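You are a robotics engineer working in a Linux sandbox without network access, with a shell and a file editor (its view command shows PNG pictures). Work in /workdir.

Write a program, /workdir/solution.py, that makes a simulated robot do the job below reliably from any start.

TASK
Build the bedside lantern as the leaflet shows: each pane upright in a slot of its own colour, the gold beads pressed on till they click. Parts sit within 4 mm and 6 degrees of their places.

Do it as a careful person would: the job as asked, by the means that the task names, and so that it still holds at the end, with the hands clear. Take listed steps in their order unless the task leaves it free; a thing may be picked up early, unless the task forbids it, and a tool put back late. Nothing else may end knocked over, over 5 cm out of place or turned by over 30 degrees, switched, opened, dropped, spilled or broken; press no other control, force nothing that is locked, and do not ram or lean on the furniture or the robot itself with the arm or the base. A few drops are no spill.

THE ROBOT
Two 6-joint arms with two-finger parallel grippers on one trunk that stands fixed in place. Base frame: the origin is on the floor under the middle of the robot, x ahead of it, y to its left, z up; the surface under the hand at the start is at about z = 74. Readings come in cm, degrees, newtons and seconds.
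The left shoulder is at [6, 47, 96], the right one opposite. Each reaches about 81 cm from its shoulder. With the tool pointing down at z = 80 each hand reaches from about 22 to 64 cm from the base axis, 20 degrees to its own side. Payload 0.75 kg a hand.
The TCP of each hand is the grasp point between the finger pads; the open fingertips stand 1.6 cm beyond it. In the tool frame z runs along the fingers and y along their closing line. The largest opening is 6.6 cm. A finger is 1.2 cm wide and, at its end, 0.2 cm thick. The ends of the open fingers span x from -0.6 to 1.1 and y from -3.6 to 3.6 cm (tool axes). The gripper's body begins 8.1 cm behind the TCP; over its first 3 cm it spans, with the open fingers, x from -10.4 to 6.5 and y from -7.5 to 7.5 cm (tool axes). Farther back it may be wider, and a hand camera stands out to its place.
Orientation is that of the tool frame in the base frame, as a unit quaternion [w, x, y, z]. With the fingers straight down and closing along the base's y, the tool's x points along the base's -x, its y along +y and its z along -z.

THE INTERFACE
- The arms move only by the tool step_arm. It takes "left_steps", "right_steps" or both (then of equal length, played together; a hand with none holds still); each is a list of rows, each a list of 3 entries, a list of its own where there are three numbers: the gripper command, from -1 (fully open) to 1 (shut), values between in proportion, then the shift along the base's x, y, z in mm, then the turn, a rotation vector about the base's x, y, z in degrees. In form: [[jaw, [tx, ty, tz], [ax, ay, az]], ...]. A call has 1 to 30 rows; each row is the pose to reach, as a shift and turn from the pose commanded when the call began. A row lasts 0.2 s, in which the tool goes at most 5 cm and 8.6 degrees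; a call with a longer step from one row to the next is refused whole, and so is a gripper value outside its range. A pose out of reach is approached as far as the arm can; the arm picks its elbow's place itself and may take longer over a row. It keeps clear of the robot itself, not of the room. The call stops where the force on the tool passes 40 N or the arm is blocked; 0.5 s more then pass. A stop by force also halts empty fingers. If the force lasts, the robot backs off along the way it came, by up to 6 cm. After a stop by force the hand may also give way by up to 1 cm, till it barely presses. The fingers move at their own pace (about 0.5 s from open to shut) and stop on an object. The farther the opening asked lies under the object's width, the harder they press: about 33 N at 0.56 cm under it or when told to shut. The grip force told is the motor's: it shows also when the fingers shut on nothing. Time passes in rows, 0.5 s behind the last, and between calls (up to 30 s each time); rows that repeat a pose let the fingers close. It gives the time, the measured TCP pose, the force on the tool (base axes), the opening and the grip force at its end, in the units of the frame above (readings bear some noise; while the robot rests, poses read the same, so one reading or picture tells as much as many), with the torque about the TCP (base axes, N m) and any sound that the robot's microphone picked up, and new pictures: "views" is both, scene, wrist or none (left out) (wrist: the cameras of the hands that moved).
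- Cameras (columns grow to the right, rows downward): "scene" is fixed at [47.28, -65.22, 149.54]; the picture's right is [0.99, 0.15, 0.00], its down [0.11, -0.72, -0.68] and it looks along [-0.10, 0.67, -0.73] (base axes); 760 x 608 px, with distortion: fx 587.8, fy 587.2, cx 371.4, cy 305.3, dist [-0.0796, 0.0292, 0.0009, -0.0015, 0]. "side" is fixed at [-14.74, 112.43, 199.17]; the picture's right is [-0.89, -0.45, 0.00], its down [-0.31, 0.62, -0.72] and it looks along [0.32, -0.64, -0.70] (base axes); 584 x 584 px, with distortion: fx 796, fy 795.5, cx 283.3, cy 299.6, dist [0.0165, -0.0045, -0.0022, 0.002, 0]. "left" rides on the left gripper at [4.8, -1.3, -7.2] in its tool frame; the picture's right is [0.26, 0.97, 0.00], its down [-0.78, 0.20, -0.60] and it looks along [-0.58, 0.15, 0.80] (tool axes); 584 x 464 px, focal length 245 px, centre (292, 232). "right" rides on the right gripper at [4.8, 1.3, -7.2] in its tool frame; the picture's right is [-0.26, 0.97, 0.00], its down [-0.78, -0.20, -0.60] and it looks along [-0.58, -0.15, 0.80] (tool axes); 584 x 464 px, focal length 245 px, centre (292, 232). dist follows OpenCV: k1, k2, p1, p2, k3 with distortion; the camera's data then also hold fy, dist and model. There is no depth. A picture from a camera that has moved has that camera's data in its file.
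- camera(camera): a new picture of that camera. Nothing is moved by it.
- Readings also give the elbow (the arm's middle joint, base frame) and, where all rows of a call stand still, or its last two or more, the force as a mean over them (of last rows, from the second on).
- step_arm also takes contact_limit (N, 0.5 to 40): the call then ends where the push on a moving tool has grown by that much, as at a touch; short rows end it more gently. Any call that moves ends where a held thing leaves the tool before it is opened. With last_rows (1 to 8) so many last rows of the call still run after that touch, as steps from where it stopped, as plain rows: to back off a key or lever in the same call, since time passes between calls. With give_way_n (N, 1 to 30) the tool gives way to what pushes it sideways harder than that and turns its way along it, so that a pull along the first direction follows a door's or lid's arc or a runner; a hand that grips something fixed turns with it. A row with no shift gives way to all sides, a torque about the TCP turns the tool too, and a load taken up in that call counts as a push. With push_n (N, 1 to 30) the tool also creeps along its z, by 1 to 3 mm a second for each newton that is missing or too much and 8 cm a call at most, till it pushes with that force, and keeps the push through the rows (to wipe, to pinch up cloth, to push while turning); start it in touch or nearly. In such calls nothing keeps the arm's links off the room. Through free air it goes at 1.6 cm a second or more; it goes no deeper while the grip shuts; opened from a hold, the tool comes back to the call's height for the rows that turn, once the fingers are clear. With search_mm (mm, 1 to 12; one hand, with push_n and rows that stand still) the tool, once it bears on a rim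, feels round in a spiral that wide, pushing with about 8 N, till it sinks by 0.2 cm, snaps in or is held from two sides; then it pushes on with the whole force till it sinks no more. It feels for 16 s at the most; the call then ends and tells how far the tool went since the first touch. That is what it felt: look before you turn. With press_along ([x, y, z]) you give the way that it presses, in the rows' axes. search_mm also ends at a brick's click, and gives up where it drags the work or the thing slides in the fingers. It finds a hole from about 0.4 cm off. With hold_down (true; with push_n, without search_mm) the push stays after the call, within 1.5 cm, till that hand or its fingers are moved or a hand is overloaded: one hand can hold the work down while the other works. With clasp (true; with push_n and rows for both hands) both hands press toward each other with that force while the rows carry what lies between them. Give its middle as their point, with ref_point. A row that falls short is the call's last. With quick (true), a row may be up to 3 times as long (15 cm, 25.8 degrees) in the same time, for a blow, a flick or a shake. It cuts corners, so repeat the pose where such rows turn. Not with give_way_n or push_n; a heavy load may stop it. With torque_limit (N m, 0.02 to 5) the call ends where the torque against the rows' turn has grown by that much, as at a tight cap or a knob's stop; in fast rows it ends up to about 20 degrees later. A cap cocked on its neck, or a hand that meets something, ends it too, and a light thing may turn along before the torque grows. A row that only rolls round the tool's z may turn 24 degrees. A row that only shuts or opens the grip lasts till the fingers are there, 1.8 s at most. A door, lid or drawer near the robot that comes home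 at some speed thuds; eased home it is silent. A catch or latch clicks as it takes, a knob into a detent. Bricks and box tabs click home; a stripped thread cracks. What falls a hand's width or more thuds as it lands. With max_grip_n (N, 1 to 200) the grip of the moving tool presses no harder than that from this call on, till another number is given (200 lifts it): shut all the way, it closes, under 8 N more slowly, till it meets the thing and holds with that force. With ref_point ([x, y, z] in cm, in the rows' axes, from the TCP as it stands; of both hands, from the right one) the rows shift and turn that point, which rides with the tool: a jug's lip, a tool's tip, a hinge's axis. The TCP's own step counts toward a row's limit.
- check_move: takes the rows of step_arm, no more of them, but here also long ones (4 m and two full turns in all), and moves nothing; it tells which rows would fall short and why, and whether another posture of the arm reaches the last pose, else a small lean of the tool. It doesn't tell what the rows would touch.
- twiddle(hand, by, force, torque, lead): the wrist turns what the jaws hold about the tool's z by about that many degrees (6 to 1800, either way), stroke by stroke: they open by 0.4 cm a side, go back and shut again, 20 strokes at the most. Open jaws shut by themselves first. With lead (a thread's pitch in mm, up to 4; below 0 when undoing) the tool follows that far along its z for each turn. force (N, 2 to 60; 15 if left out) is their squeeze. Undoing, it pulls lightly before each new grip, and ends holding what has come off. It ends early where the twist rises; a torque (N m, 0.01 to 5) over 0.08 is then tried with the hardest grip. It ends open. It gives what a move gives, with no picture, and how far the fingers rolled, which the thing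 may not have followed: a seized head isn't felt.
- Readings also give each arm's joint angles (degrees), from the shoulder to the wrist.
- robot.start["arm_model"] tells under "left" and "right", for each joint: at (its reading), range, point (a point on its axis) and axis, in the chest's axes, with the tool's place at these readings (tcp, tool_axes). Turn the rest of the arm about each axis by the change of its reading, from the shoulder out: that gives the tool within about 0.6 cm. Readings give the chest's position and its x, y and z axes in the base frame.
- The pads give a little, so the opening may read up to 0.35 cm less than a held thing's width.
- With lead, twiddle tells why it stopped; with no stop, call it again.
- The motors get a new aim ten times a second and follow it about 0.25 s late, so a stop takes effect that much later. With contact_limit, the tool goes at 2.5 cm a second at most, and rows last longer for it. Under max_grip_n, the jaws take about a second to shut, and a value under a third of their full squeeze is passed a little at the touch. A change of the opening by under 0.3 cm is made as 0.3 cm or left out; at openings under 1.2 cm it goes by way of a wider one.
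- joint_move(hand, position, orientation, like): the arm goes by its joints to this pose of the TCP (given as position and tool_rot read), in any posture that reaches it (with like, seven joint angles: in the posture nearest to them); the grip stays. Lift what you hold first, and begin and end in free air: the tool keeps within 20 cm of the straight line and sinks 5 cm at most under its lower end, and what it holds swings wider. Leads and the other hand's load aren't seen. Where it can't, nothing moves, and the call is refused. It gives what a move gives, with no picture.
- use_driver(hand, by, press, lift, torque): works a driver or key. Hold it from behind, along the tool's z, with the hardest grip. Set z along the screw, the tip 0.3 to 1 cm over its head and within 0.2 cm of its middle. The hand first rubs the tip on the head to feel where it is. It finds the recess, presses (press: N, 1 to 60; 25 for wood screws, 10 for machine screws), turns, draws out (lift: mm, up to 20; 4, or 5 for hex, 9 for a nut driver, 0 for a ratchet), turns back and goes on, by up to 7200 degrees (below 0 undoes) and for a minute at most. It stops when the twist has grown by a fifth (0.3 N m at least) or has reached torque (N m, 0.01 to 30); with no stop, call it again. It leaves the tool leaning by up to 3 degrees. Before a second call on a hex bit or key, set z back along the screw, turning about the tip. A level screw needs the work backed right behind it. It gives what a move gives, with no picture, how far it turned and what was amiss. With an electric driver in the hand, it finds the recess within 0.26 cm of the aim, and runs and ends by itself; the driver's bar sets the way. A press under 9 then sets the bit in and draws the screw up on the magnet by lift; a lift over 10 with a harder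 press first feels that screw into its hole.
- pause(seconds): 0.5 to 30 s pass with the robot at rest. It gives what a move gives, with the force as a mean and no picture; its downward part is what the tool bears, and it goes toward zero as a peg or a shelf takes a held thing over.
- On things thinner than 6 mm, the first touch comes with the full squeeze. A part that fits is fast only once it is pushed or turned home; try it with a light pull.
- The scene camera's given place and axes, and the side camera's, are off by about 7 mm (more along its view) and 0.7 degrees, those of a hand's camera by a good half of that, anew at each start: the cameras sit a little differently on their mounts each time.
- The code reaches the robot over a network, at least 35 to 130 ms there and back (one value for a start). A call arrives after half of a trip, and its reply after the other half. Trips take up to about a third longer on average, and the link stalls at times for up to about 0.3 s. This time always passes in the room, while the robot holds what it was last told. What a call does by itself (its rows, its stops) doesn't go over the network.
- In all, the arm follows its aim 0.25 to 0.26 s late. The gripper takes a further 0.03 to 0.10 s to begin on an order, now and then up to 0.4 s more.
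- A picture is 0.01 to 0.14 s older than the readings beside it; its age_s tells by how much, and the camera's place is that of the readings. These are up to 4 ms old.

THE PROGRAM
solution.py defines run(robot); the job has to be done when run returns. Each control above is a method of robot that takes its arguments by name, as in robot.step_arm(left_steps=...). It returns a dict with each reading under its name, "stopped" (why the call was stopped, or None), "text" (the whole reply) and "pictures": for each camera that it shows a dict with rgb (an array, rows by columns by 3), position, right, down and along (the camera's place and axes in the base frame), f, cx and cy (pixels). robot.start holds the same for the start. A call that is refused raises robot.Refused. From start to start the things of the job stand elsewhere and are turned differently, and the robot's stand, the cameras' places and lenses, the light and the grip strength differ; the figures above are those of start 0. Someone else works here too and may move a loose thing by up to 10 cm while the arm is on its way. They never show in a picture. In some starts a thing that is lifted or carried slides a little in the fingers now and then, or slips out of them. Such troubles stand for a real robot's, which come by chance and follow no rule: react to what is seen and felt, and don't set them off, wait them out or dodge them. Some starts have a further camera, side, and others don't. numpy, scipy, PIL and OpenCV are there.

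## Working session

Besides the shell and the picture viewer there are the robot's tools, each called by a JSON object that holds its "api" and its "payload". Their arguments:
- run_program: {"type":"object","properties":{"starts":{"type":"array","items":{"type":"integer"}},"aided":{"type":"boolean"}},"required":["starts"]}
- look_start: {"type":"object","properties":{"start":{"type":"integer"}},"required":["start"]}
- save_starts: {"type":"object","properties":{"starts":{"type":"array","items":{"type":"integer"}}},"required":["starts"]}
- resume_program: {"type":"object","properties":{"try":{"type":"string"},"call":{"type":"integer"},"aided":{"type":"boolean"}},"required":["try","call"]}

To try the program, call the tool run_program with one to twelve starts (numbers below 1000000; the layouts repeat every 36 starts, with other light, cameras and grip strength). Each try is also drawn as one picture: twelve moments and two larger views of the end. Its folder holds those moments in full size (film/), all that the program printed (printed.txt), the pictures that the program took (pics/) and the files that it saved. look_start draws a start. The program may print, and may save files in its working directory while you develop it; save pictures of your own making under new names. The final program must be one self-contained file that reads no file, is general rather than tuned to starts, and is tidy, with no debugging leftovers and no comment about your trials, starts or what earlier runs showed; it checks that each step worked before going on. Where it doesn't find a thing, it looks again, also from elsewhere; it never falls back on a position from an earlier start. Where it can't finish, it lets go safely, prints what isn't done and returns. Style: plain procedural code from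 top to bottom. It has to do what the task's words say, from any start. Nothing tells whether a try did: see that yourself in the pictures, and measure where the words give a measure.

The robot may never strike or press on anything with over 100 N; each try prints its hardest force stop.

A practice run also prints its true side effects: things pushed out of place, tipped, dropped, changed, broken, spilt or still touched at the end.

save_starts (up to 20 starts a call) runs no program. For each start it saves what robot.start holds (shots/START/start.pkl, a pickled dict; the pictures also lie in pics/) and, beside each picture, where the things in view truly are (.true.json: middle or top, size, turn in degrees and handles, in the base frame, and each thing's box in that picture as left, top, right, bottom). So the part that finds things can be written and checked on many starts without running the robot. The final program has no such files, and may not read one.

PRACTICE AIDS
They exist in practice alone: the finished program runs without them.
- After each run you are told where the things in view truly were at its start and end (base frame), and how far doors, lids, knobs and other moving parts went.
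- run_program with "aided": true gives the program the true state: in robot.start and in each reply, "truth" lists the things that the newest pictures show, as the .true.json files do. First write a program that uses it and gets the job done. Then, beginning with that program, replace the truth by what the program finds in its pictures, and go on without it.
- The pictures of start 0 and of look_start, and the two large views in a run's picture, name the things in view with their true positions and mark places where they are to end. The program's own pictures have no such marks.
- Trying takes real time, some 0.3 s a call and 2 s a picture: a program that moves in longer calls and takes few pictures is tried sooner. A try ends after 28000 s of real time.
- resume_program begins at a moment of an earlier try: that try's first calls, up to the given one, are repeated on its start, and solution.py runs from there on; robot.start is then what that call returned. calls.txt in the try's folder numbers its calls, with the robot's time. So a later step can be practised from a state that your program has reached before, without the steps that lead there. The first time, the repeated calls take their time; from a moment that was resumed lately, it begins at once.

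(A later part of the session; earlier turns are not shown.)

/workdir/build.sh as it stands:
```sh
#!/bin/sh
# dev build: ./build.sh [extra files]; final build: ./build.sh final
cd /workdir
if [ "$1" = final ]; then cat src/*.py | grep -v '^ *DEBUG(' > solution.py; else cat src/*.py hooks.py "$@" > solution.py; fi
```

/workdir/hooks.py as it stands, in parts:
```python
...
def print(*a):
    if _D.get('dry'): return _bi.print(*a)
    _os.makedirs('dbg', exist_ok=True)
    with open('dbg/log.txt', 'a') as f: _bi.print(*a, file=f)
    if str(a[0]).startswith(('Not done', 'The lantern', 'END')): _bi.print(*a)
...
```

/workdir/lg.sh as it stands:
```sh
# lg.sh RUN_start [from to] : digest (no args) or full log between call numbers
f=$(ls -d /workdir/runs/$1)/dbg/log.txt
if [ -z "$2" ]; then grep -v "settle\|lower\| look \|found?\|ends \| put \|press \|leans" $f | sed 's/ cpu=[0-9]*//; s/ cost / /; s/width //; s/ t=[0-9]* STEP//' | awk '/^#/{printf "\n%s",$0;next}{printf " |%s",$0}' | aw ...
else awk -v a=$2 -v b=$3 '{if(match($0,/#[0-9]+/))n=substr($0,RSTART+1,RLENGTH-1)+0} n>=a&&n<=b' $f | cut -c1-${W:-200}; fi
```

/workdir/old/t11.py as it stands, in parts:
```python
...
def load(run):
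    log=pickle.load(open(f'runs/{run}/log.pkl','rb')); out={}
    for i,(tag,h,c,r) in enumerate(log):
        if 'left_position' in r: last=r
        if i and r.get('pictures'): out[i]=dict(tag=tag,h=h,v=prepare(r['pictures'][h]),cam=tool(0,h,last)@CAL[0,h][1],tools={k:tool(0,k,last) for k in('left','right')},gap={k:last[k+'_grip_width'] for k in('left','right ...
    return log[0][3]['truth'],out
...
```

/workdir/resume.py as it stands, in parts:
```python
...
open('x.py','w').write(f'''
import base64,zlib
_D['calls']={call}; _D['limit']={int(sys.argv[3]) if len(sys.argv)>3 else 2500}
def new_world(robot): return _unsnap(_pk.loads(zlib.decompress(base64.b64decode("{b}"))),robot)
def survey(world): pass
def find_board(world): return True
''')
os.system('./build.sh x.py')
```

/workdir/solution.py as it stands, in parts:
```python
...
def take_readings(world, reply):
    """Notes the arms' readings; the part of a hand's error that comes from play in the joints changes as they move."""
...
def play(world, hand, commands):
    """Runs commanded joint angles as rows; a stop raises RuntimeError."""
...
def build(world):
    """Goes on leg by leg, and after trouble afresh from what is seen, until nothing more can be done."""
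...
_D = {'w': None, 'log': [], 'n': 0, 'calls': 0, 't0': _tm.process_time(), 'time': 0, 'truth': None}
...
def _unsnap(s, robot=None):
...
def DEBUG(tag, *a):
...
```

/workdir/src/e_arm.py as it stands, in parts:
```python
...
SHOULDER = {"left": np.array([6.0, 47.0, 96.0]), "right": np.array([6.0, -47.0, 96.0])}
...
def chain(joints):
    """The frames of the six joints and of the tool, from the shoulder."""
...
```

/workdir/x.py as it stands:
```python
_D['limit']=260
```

View /workdir/runs/021_start39/film.png

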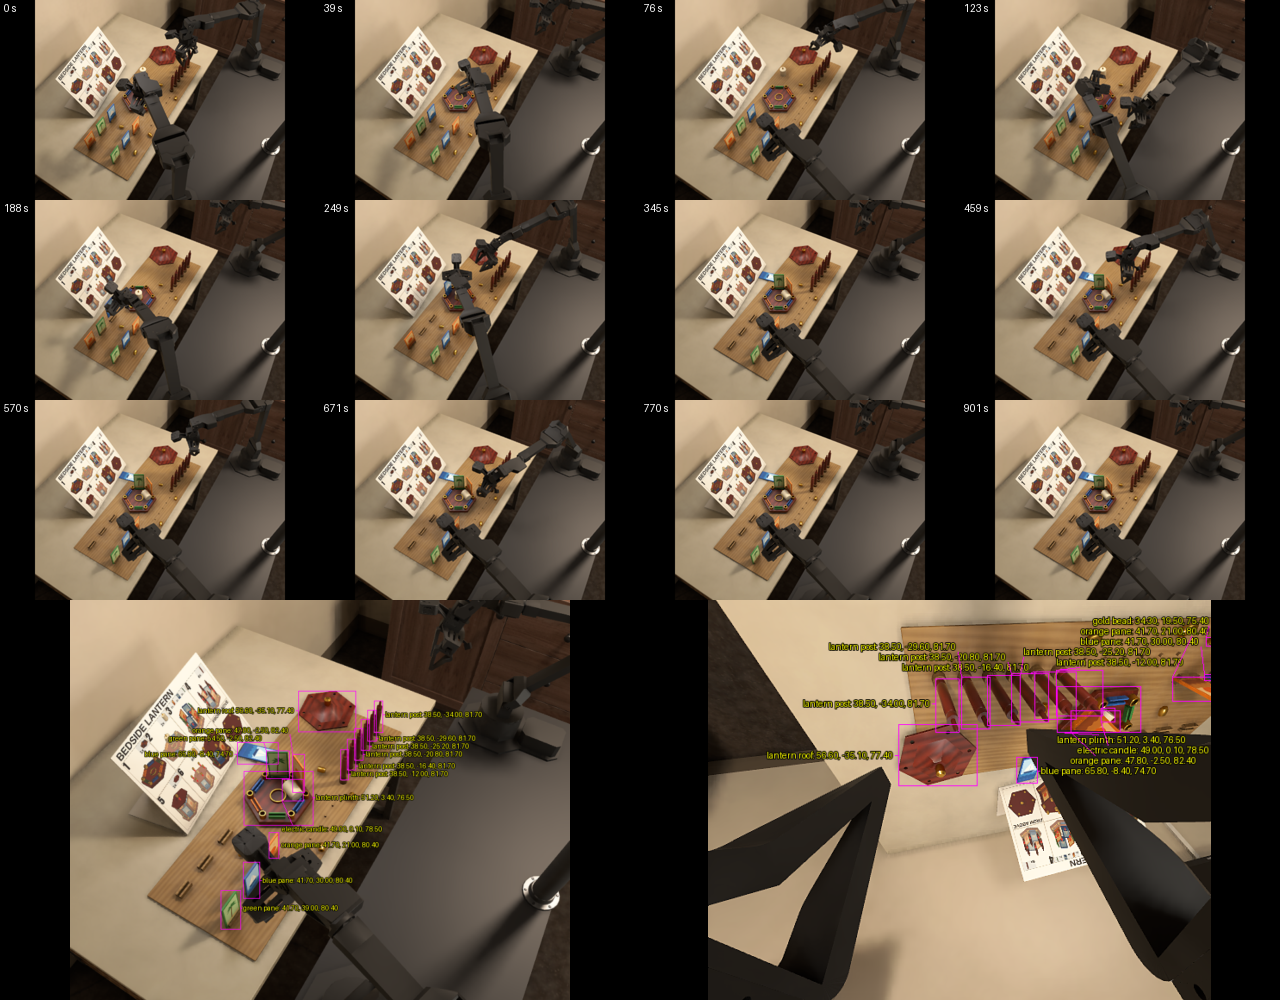

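```bash
cd /workdir && export OMP_NUM_THREADS=1 OPENBLAS_NUM_THREADS=1; sh lg.sh 021_start39 140 164 | grep -v "ends" | cut -c1-190; cat > mv.py <<'E'
from lib import *
m=pickle.load(open(glob.glob(f'runs/{sys.argv[1]}/dbg/moves.pkl')[0],'rb'))
for x in m:
    if int(sys.argv[2])<=x[0]<=int(sys.argv[3]): print(x[0],x[1][0],len(x[2]),'q',x[3].round(0),'lead',(x[2][-1]-x[3]).round(1),'tcp',(chain(x[3])[6][:3,3]+SHOULDER[x[1]]),'F',x[4].round(0),x[5])
E
python3 mv.py 021_start39 150 161; python3 vl.py 021_start39 153 162 | cut -c1-50
```

```text
   #140 lower 0.40 miss [-0.07  0.03  0.08] F [ 0.5 -1.7  2.3]
  #143 look left  n4 mean 0.69
  #144 look right n8 mean 0.69
 put pane 4 [ 0.01  0.03  0.04 -0.17  4.8  -0.04] plinth [ 0.01 -0.05 -0.02 -0.01  0.01  0.07]
#144 t=253 cpu=17 STEP orange pane slot1
   leans t= 253   0.8/?     .      .      .      .   4.8/?
  #145 look scene n20 mean 0.60
 plan pane 4 cost 0.64 right width 0.52 tilt 45 -> slot5
  #151 look right n5 mean 0.67
  #153 look right n6 mean 0.69
    settle [ 0.23 -0.02 -0.01]
    settle [-0.02  0.03  0.17]
   #156 step_arm: heard: thud
    settle [ 0.31 -0.4   0.23]
    settle [ 0.33 -0.26  0.2 ]
    settle [ 0.27 -0.23  0.06]
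    settle [ 0.23 -0.2  -0.02]
  #163 look right n3 mean 0.58 LOW pane 3 0.09/123
 put pane 4 [0. 0. 0. 0. 0. 0.] plinth [ 0.   -0.06 -0.02 -0.    0.02  0.04]
#163 t=281 cpu=17 STEP orange pane slot1
   leans t= 281   0.7/?     .      .      .      .  -0.0/?
  #164 look scene n20 mean 0.55 LOW pane 3 0.10/72 LOW plinth 0.33/207 LOW candle 0.09/36
 plan pane 5 cost 0.43 left width 0.52 tilt 45 -> slot4
150 r 9 q [ 45.  39.  69. -21.  29.  23.] lead [-0.1 -0.4 -0.1  0.2 -0.6 -0.2] tcp [54.62 -2.78 91.43] F [-0.  0.  2.] 2.34
152 r 5 q [ 45.  42.  72. -22.  23.  25.] lead [-0.2 -0.2 -0.3  0.  -0.4  0.1] tcp [54.3  -2.51 87.48] F [1. 1. 2.] 2.34
154 r 3 q [ 45.  43.  72. -22.  23.  25.] lead [-0.2 -0.4 -0.8 -0.1 -0.2  0.1] tcp [54.54 -2.55 87.29] F [-5. -6.  1.] 2.34
155 r 2 q [ 45.  43.  72. -22.  23.  25.] lead [-0.2 -0.4 -0.8 -0.2 -0.1  0.1] tcp [54.55 -2.51 87.33] F [-3. -3.  1.] 0.38
156 r 6 q [ 48.  43.  71. -34.  26.  34.] lead [-0.2 -0.3 -1.1 -0.2  0.4 -0.5] tcp [53.76 -1.36 87.72] F [-4. -5.  0.] 0.38
157 r 4 q [ 48.  43.  70. -33.  26.  33.] lead [-0.4 -2.2 -1.  -0.2  0.5 -0.6] tcp [53.75 -1.36 87.7 ] F [ 2.  4. -5.] 0.38
158 r 3 q [ 48.  43.  70. -33.  27.  33.] lead [-0.8 -2.4  0.  -0.3  0.  -0.6] tcp [53.74 -1.51 87.74] F [ 6.  9. -4.] 0.38
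159 r 3 q [ 48.  43.  70. -33.  27.  33.] lead [-1.1 -2.5 -0.7 -0.5 -0.2 -0.6] tcp [53.81 -1.55 87.88] F [-0.  3. -5.] 0.38
160 r 3 q [ 48.  43.  70. -33.  27.  34.] lead [-1.5 -2.4 -0.9 -0.2 -0.3 -0.8] tcp [53.85 -1.57 87.96] F [ 0.  4. -4.] 0.38
161 r 2 q [ 46.  43.  70. -33.  27.  32.] lead [-0.1 -2.2 -0.8 -0.5 -0.3  0.5] tcp [54.89 -2.62 88.19] F [ 1.  1. -3.] 2.3
153 right camera board:0.60/252 candle:0.73/73 panTraceback (most recent call last):
  File "/workdir/vl.py", line 20, in <module>
    plain=c.endswith('n'); c=c.rstrip('n'); w,v,unsure=load_look(a[0],int(c)); f=study(w,v,unsure); print(c,v['camera'],fs(f))
                                                       ~~~~~~~~~^^^^^^^^^^^^^
  File "/workdir/vl.py", line 7, in load_look
    s,pic,cam,unsure=pickle.load(open(f'{d}/dbg/look{c:04d}.pkl','rb')); w=lib._unsnap(s)
                                 ~~~~^^^^^^^^^^^^^^^^^^^^^^^^^^^^^^^^^
FileNotFoundError: [Errno 2] No such file or directory: '/workdir/runs/021_start39/dbg/look0162.pkl'
```

View /workdir/v/a.png

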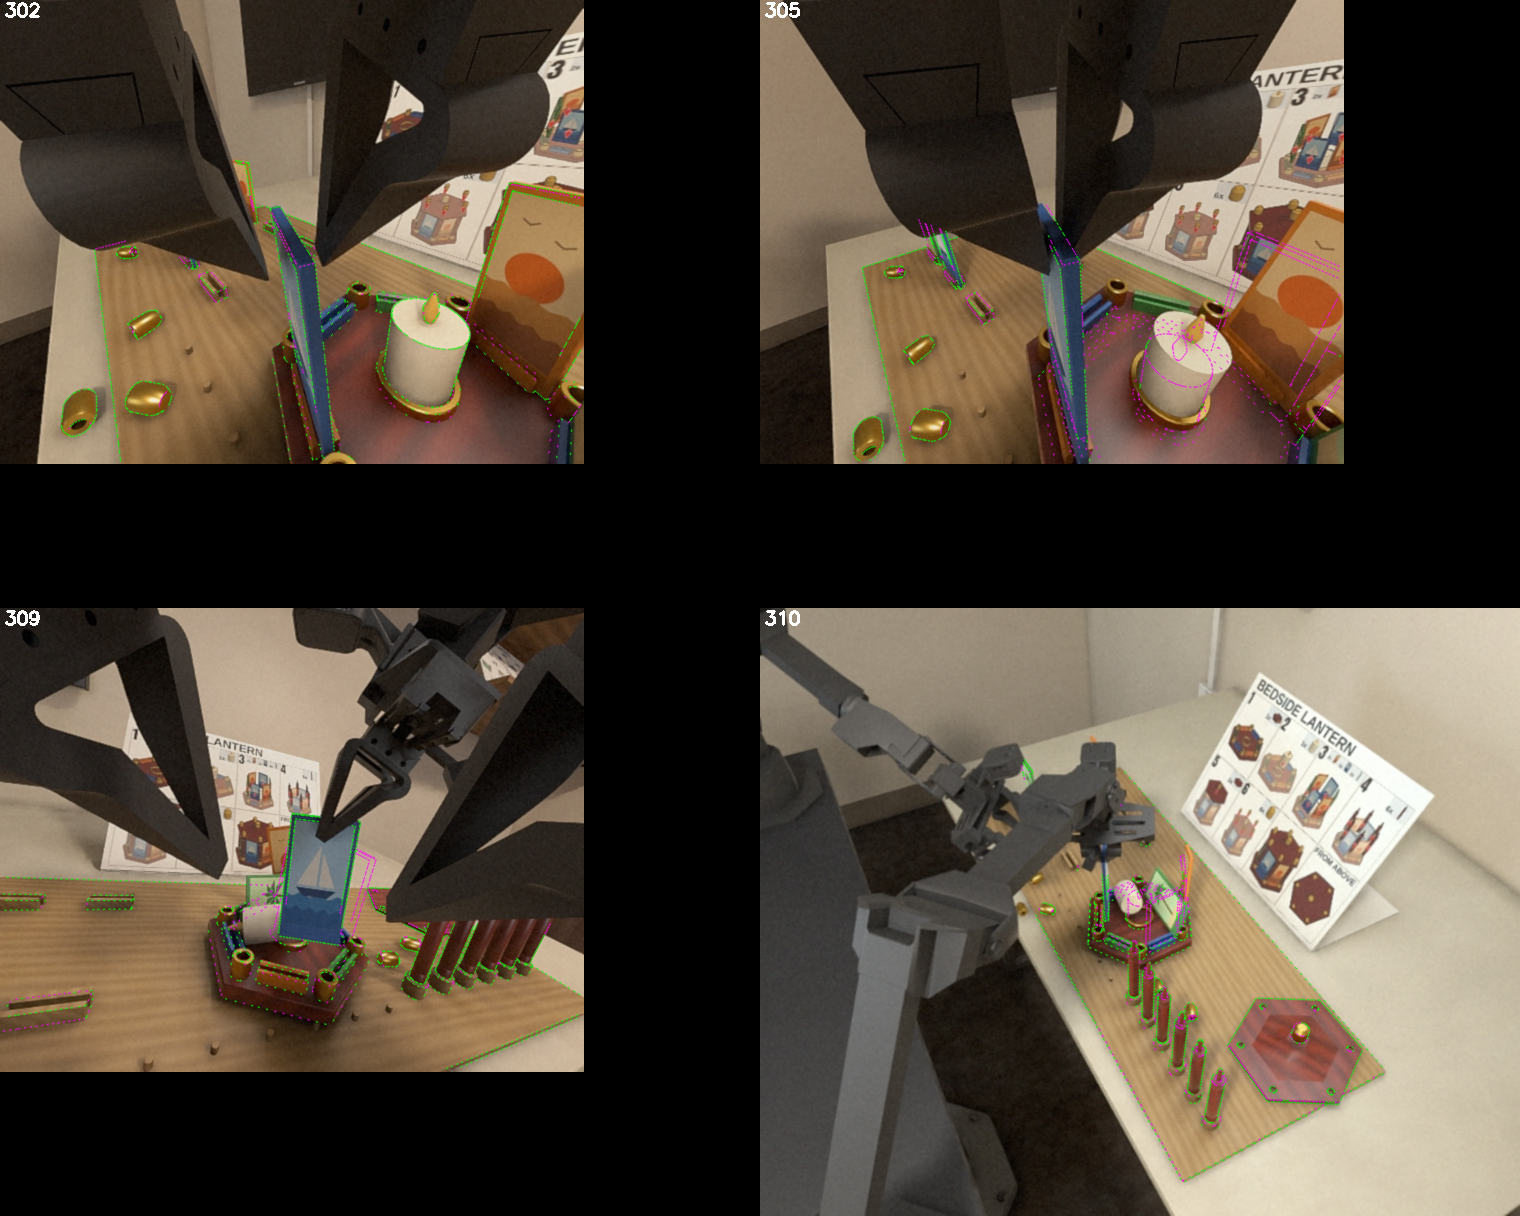

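```bash
cd /workdir && export OMP_NUM_THREADS=1 OPENBLAS_NUM_THREADS=1
cat > exp.py <<'E'
# python3 exp.py RUN STEPCALL CALL body.py : solution.py that restores the model of a look/step pickle and runs body's run(robot)
import sys,base64,zlib,os,pickle,glob
run,pk,call,body=sys.argv[1:5]
o=pickle.load(open(f'runs/{run}/dbg/{pk}.pkl','rb')); o=o[0] if isinstance(o,tuple) else o
m=[x for x in pickle.load(open(f'runs/{run}/dbg/moves.pkl','rb'))]
o['moves']=[x for x in m if int(call)-3<=x[0]<=int(call)+12]
for h in('left','right'):
    l=[x for x in m if x[0]<=int(call) and x[1]==h]; o[h]['last']=l[-1][2][-1]
b=base64.b64encode(zlib.compress(pickle.dumps(o))).decode()
open('x.py','w').write(f'''
import base64,zlib
def load(robot):
    w=_unsnap(_pk.loads(zlib.decompress(base64.b64decode("{b}"))),robot); DEBUG("world",w); _D['calls']={call}
    return w
def tell(w,cam,names,tag=''):
    o=w['robot'].camera(camera=cam)
    _bi.print(tag,' '.join('%s %s t%s'%(t['name'].replace('lantern ','').replace('electric ',''),t['centre'],t.get('tilt')) for t in o['truth'] if any(n in t['name'] for n in names) and t['centre'][2]!=80.4))
'''+open(body).read())
os.system('./build.sh x.py')
E
cat > body.py <<'E'
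def run(robot):
    w=load(robot); h='right'; take_readings(w,robot.start); w[h]['command']=chain(w[h]['last'])[6]; w[h]['jaw']=1.0
    tell(w,'scene',['plinth','candle','pane'])
    rows=[x for x in w['moves'] if x[0]==156][0][2]
    for q in rows:
        play(w,h,[q]); _bi.print((q-w[h]['joints']).round(1),w[h]['read'][:3,3]+SHOULDER[h],w[h]['force'],w[h]['gap'])
        tell(w,'scene',['plinth','candle','pane']); w['robot'].camera(camera='left')
E
python3 exp.py 021_start39 look0153 155 body.py
```

```text
(no output)
```

{"api": "resume_program", "payload": {"try": "021_start39", "call": 155, "aided": true}}

```text
start 39: the program ran to its end; ended at 276 s after 19 calls; force stops 0; side effects: ln pane3 is still touched; picture: runs/022_start39/film.png
truly, at the start (base frame, cm): lantern plinth middle [51.5, 3.0, 76.5], turned -90.0 degrees; electric candle middle [59.4, -14.2, 78.0], turned -131.0 degrees; lantern post middle [38.5, -12.0, 81.7], turned -90.0 degrees; lantern post middle [38.5, -16.4, 81.7], turned -90.0 degrees; lantern post middle [38.5, -20.8, 81.7], turned -90.0 degrees; lantern post middle [38.5, -25.2, 81.7], turned -90.0 degrees; lantern post middle [38.5, -29.6, 81.7], turned -90.0 degrees; lantern post middle [38.5, -34.0, 81.7], turned -90.0 degrees; green pane middle [41.8, 39.0, 80.4], turned -90.0 degrees; blue pane middle [41.8, 30.0, 80.4], turned -90.0 degrees; orange pane middle [41.8, 21.0, 80.4], turned -90.0 degrees; green pane middle [56.8, 30.0, 80.4], turned -90.0 degrees; blue pane middle [56.8, 21.0, 80.4], turned -90.0 degrees; orange pane middle [56.8, 39.0, 80.4], turned -90.0 degrees; lantern roof middle [56.6, -35.1, 77.4], turned -79.0 degrees; gold bead middle [34.3, 19.5, 75.4], turned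 70.0 degrees
truly, at the end (base frame, cm): lantern plinth middle [51.1, 3.7, 76.5], turned -89.0 degrees; electric candle middle [52.9, 1.1, 79.3], turned -143.0 degrees; lantern post middle [38.5, -12.0, 81.7], turned -90.0 degrees; lantern post middle [38.5, -16.4, 81.7], turned -90.0 degrees; lantern post middle [38.5, -20.8, 81.7], turned -90.0 degrees; lantern post middle [38.5, -25.2, 81.7], turned -90.0 degrees; lantern post middle [38.5, -29.6, 81.7], turned -90.0 degrees; lantern post middle [38.5, -34.0, 81.7], turned -90.0 degrees; green pane middle [41.7, 39.0, 80.4], turned -90.0 degrees; blue pane middle [41.7, 30.0, 80.4], turned -90.0 degrees; orange pane middle [41.7, 21.0, 80.4], turned -90.0 degrees; green pane middle [54.5, -2.3, 82.7], turned -149.0 degrees; blue pane middle [57.6, 2.9, 83.1], turned -89.0 degrees; orange pane middle [56.7, 39.0, 80.4], turned -90.0 degrees; lantern roof middle [56.6, -35.1, 77.4], turned -79.0 degrees; gold bead middle [34.3, 19.5, 75.4], turned 70.0 degrees
 plinth [51.5, 3.0, 76.5] t0 candle [51.5, 2.9, 80.0] t0 green pane [55.2, -3.2, 82.4] t5 blue pane [58.3, 3.0, 82.4] t0
[-0.4 -0.3 -1.1 -0.3  0.4 -0.5] [54.04 -1.87 87.45] [-4.  -4.   0.2] 0.38
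 plinth [51.1, 3.7, 76.5] t0 candle [53.1, 1.1, 79.2] t95 green pane [54.7, -2.6, 82.5] t5 blue pane [57.6, 2.9, 83.1] t10
[-0.4 -0.3 -1.1 -0.2  0.4 -0.5] [53.95 -1.76 87.52] [-3.8 -3.3  0.9] 0.38
 plinth [51.1, 3.7, 76.5] t0 candle [53.0, 1.0, 79.2] t94 green pane [54.7, -2.5, 82.5] t4 blue pane [57.6, 2.9, 83.1] t10
[-0.3 -0.4 -0.8 -0.8  0.4  0.1] [53.95 -1.56 87.62] [-2.6  0.4  2.3] 0.38
 plinth [51.1, 3.7, 76.5] t0 candle [52.9, 1.0, 79.2] t93 green pane [54.7, -2.4, 82.6] t3 blue pane [57.6, 2.9, 83.1] t10
[-0.3 -0.3 -0.9 -0.5  0.4 -0.1] [53.85 -1.42 87.75] [-5.  -3.7  2. ] 0.38
 plinth [51.1, 3.7, 76.5] t0 candle [52.9, 1.0, 79.2] t93 green pane [54.6, -2.4, 82.6] t2 blue pane [57.6, 2.9, 83.1] t10
[-0.3 -0.3 -0.9 -0.2  0.5 -0.6] [53.74 -1.25 87.78] [-2.8 -1.9  0.9] 0.38
 plinth [51.1, 3.7, 76.5] t0 candle [52.9, 1.1, 79.2] t92 green pane [54.5, -2.3, 82.7] t1 blue pane [57.6, 2.9, 83.1] t10
[-0.4 -0.4 -0.9 -0.1  0.4 -0.5] [53.74 -1.23 87.8 ] [-4.1 -3.6  1.3] 0.38
 plinth [51.1, 3.7, 76.5] t0 candle [52.9, 1.1, 79.3] t90 green pane [54.5, -2.3, 82.7] t1 blue pane [57.6, 2.9, 83.1] t10
```

```bash
cd /workdir && wc -l src/*.py && ls
```

```text
   75 src/a_base.py
   69 src/b_solid.py
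  107 src/c_edges.py
   90 src/d_kit.py
   48 src/e_arm.py
  164 src/f_model.py
  302 src/g_look.py
  300 src/h_plan.py
  248 src/i_move.py
  239 src/j_skills.py
  249 src/k_job.py
 1891 total
G.json
bd1.py
bd2.py
bd3.py
body.py
build.sh
cal.pkl
cams.pkl
dall.sh
dbg
dev.py
dry.py
ed.py
ex_aim.py
ex_rel.py
exp.py
geo.py
hooks.py
kin.py
lean.py
lg.sh
lib.py
m1.py
m2.py
m3.py
m4.py
m5.py
m6.py
m7.py
mo.py
mont.py
mv.py
old
pics
resume.py
rg.py
runs
shots
solution.py
src
start0
t1.py
t2.py
t3.py
t4.py
t5.py
tmp.py
truth_all.py
v
vl.py
vz.py
why.py
why2.py
x.py
```

```bash
cd /workdir && cat src/k_job.py
```

```text
# ---------------------------------------------------------------- the job

STEPS = [[("candle", RING)], [(colour + " pane", slot) for colour, slot in zip(SIDE_COLOURS, SLOTS)],
         [("post", socket) for socket in SOCKETS], [("roof", TOP)], [("bead", pin) for pin in PINS]]


def is_done(world, kind, place):
    frame = world["frames"].get(occupant(world, place), {})
    return frame.get("kind") == kind and frame["fast"]


def open_tasks(world):
    """What is left of the first incomplete step."""
    return next(filter(None, ([task for task in step if not is_done(world, *task)] for step in STEPS)), [])


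def loose_parts(world, kind):
    finished = [occupant(world, place) for step in STEPS for part, place in step if is_done(world, part, place)]
    return [name for name in things(world, kind) if name not in finished]


def start_costs(world, maps, name):
    """The costs of the grips on a part where it is, with what has been learnt from failed tries."""
    frame = world["frames"][name]
    return grip_costs(world, maps, frame["kind"], placed(world, name)) + frame["shunned"]


def ordered(world, tasks):
    """The tasks in an order in which no part blocks the way to a later one, found by taking the finished step apart."""
    parts = {kind: loose_parts(world, kind) for kind, _ in tasks}
    starts = {kind: np.min([start_costs(world, height_maps(world, [name]), name) for name in names], axis=0)
              for kind, names in parts.items() if names}
    earlier, later = [task for task in tasks if task[0] in starts], []

    def cost(k):
        kind, place = earlier[k]
        built = [(KINDS[part]["shape"], seat_pose(world, other)) for part, other in earlier if other is not place]
        maps = height_maps(world, sum(parts.values(), []), built)
        spares = [other for _, other in later if kind != "bead"]
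        return next_leg(world, maps, kind, starts[kind], seat_costs(world, maps, kind, place), spares)[0]

    while earlier:
        later.insert(0, earlier.pop(min(range(len(earlier)), key=cost)))
    return later


def best_leg(world, kind, place):
    """The first leg of the cheapest way for any loose part of the kind: (cost, hand, grip, spare place, part)."""
    legs = [(np.inf, None, None, None, None)]
    for detours in (False, True):
        for name in loose_parts(world, kind) if legs[0][0] > 4 else []:
            if occupant(world, place) not in (None, name):
                continue
            maps = height_maps(world, [name])
            start, finish = start_costs(world, maps, name), seat_costs(world, maps, kind, place)
            legs.append((*next_leg(world, maps, kind, start, finish, spare_places(world, maps, kind) * detours), name))
        legs.sort(key=lambda leg: leg[0])
    return legs[0]


def rescue_leg(world):
    """A leg that takes away a bead which the finished lantern would shield from the hands, if there is one."""
    lantern = [(LANTERN, placed(world, "plinth"))]
    taller = [name for name in things(world) if name != "board" and not name.startswith("bead")]
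    for name in loose_parts(world, "bead") if occupant(world, TOP) is None else []:
        later = grip_costs(world, height_maps(world, taller + [name], lantern), "bead", placed(world, name))
        if later.min() > 2.5:
            maps, bare = height_maps(world, [name], lantern), height_maps(world, taller)
            start = start_costs(world, height_maps(world, [name]), name)
            finish = np.min([seat_costs(world, bare, "bead", pin) for pin in PINS], axis=0)
            leg = next_leg(world, maps, "bead", start, finish, spare_places(world, maps, "bead"), direct=False)
            DEBUG("rescue", name, later.min(), start.min(), leg[0])
            if start.min() < later.min() - 1 and np.isfinite(leg[0]):
                return *leg, name
    return None


def is_flawed(world, name):
    """Whether a part that was put in for good is a pane that leans or a bead that has not clicked."""
    frame = world["frames"][name]
    lean = angle_between(placed(world, name)[:3, 2], placed(world, "plinth")[:3, 2])
    return frame["fast"] and (not frame["clicked"] if frame["kind"] == "bead" else "pane" in frame["kind"] and lean > 3.2)


def mend_a_part(world):
    """Mends a flawed part if there is one within reach; returns whether there was."""
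    for name in things(world):
        frame = world["frames"][name]
        if is_flawed(world, name) and frame["mendings"] < 3:
            costs = start_costs(world, height_maps(world, [name]), name)
            cost, hand, grip, _ = next_leg(world, None, frame["kind"], costs, costs, [])
            if cost < 12:
                DEBUG("plan", name, cost, hand, grip, frame["seat"])
                frame["mendings"] += 1
                mend(world, hand, name, grip)
                return True
    return False


def worst_pin(world, plinth):
    """The cost of the pin that will be hardest to reach if the plinth stands like this."""
    maps = height_maps(world, things(world), [(KINDS["roof"]["shape"], plinth @ TOP["pose"])])
    return max(grip_costs(world, maps, "bead", plinth @ pin["pose"]).min() for pin in PINS)


def draw_plinth_nearer(world):
    """Slides the still bare plinth by up to 3.5 cm if otherwise a pin would be out of reach; returns whether it did."""
    plinth = placed(world, "plinth")
    if len(riders(world, "plinth")) > 1 or np.linalg.norm(world["judged"] - plinth[:3, 3]) < 2:
        return False
    options, maps = [(worst_pin(world, plinth), np.zeros(3))], height_maps(world, riders(world, "plinth"))
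    rim = apply(plinth, skin(lathe([(9.75, 0.3), (9.75, 0.4)], 6), 0.5))
    for by in apply(turn("z", np.arange(120, 241, 20)), [(2, 0, 0), (3.5, 0, 0)]).reshape(-1, 3) if options[0][0] > 3 else []:
        swept = rim + np.linspace(0.3, 1.1, 5)[:, None, None] * by
        is_beyond = np.max(apply(inverse(plinth), swept) @ SIDES[:, :3, 0].T, axis=-1) > 9
        if intrusion(maps, FINGERTIP, swept[is_beyond]).max() < 0:
            options.append((worst_pin(world, shift(by) @ plinth) + 1, by))
    by = min(options, key=lambda option: option[0])[1]
    world["judged"] = plinth[:3, 3] + by
    if not by.any():
        return False
    off_line = [angle_between(plinth[:3, :3] @ (grip["point"] * (1, 1, 0)), by) for grip in GRIPS["plinth"]]
    costs = start_costs(world, height_maps(world), "plinth") + np.square(off_line) / 35 ** 2
    cost, hand, grip, _ = next_leg(world, maps, "plinth", costs, costs, [])
    DEBUG("drag", [option[0] for option in options], by, cost)
    if np.isfinite(cost):
        drag_plinth(world, hand, grip, by)
    return True


def unload(world, hand):
    """Puts the held part where it is bound for or, if its grip does not allow that, in a spare place."""
    arm, maps = world[hand], height_maps(world)
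    kind = world["frames"][arm["holds"]]["kind"]

    def cost(place):
        return load_stances(world, maps, hand, place)[0].min() + place["toll"]

    for place, final in [arm["goal"]] + [(place, False) for place in sorted(spare_places(world, maps, kind), key=cost)]:
        failures = sum(np.allclose(place["pose"], T) for T in arm["tried"])
        if failures < 3 and occupant(world, place) is None and np.isfinite(cost(place)):
            arm["tried"].append(place["pose"])
            return put(world, hand, place, final)
    raise RuntimeError(f"there is nowhere to put the {kind}")


def shun(world, hand, name, grip):
    """Makes a grip dearer for the next plan, and like grips a little, in case it fails."""
    frame = world["frames"][name]
    same = np.array([other is grip for other in GRIPS[frame["kind"]]])
    frame["shunned"] = frame["shunned"] + np.outer(np.array(HANDS) == hand, 0.5 + same)


def advance(world):
    """Moves one part by one leg of its way; returns whether there was a way."""
    for name in things(world, "pane"):
        add_doubt(world, name, spread(0, (0, 1.0, 0)) * (world["frames"][name]["seat"] is not None))
    look(world, "scene")
    search(world)
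    for hand in HANDS:
        if world[hand]["holds"]:
            unload(world, hand)
            return True
    inspect_beads(world)
    search(world)
    if draw_plinth_nearer(world) or mend_a_part(world):
        return True
    leg, tasks = rescue_leg(world), open_tasks(world)
    if {id(place) for _, place in tasks} != {id(place) for kind, place in world["order"] if not is_done(world, kind, place)}:
        world["order"] = ordered(world, tasks)
    for kind, place in world["order"] if leg is None else []:
        if not is_done(world, kind, place):
            leg = best_leg(world, kind, place)
            if np.isfinite(leg[0]):
                break
    if leg is None or not np.isfinite(leg[0]):
        return False
    cost, hand, grip, spare, name = leg
    world[hand]["goal"] = (spare, False) if spare else (place, True)
    DEBUG("plan", name, cost, hand, grip, world[hand]["goal"][0])
    shun(world, hand, name, grip)
    take(world, hand, name, grip)
    unload(world, hand)
    return True


def back_off(world):
    """After trouble: notes what has left the fingers and takes the hands straight up until they are clear."""
    for hand in HANDS:
        if world[hand]["holds"] and world[hand]["gap"] < max(world[hand]["grip"]["width"] - 0.6, 0.15):
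            lose(world, world[hand]["holds"])
        if world[hand]["holds"] is None and world[hand]["jaw"] == 1:
            set_fingers(world, hand, world[hand]["grip"]["opening"])
        depth = intrusion(height_maps(world), TRAVEL, loaded_points(world, hand, world[hand]["joints"])).max()
        if depth > 0.3:
            glide(world, hand, shift(min(depth + 0.5, 6) * UP) @ placed(world, hand))


def abandon(world, hand):
    """Gets rid of a load at the end: in a spare place if it can, else on whatever is under it."""
    name = world[hand]["holds"]
    world[hand]["tried"] = [world[hand]["goal"][0]["pose"]] * 3
    attempt(world, unload, hand)
    if world[hand]["holds"]:
        depth = intrusion(height_maps(world), BARE, loaded_points(world, hand, world[hand]["joints"])).max()
        attempt(world, glide, hand, shift(min(depth + 0.2, 0) * UP) @ placed(world, hand))
        set_fingers(world, hand, world[hand]["grip"]["opening"])
        lose(world, name)
        back_off(world)


def attempt(world, action, *arguments):
    """Runs an action and returns its result; after trouble, reports it and returns None."""
    try:
        return action(world, *arguments)
    except (RuntimeError, ValueError, world["robot"].Refused) as trouble:
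        print(f"Trouble: {trouble}.")
        return None


def build(world):
    """Goes on leg by leg, and after trouble afresh from what is seen, until nothing more can be done."""
    troubles = 0
    for _ in range(90):
        DEBUG("step", *(open_tasks(world) or [("check", None)])[0])
        moved = attempt(world, advance)
        if moved is None:
            troubles += 1
            attempt(world, back_off)
        if moved is False or troubles > 20:
            break
    for hand in HANDS:
        if world[hand]["holds"]:
            attempt(world, abandon, hand)
        attempt(world, park, hand)


def run(robot):
    world = new_world(robot)
    DEBUG("world", world)
    if attempt(world, find_board):
        attempt(world, survey)
        build(world)
    left_over = [kind for step in STEPS for kind, place in step
                 if not is_done(world, kind, place) or is_flawed(world, occupant(world, place))]
    print("Not done: " + ", ".join(left_over) + "." if left_over else "The lantern is built.")
    DEBUG("end")
```

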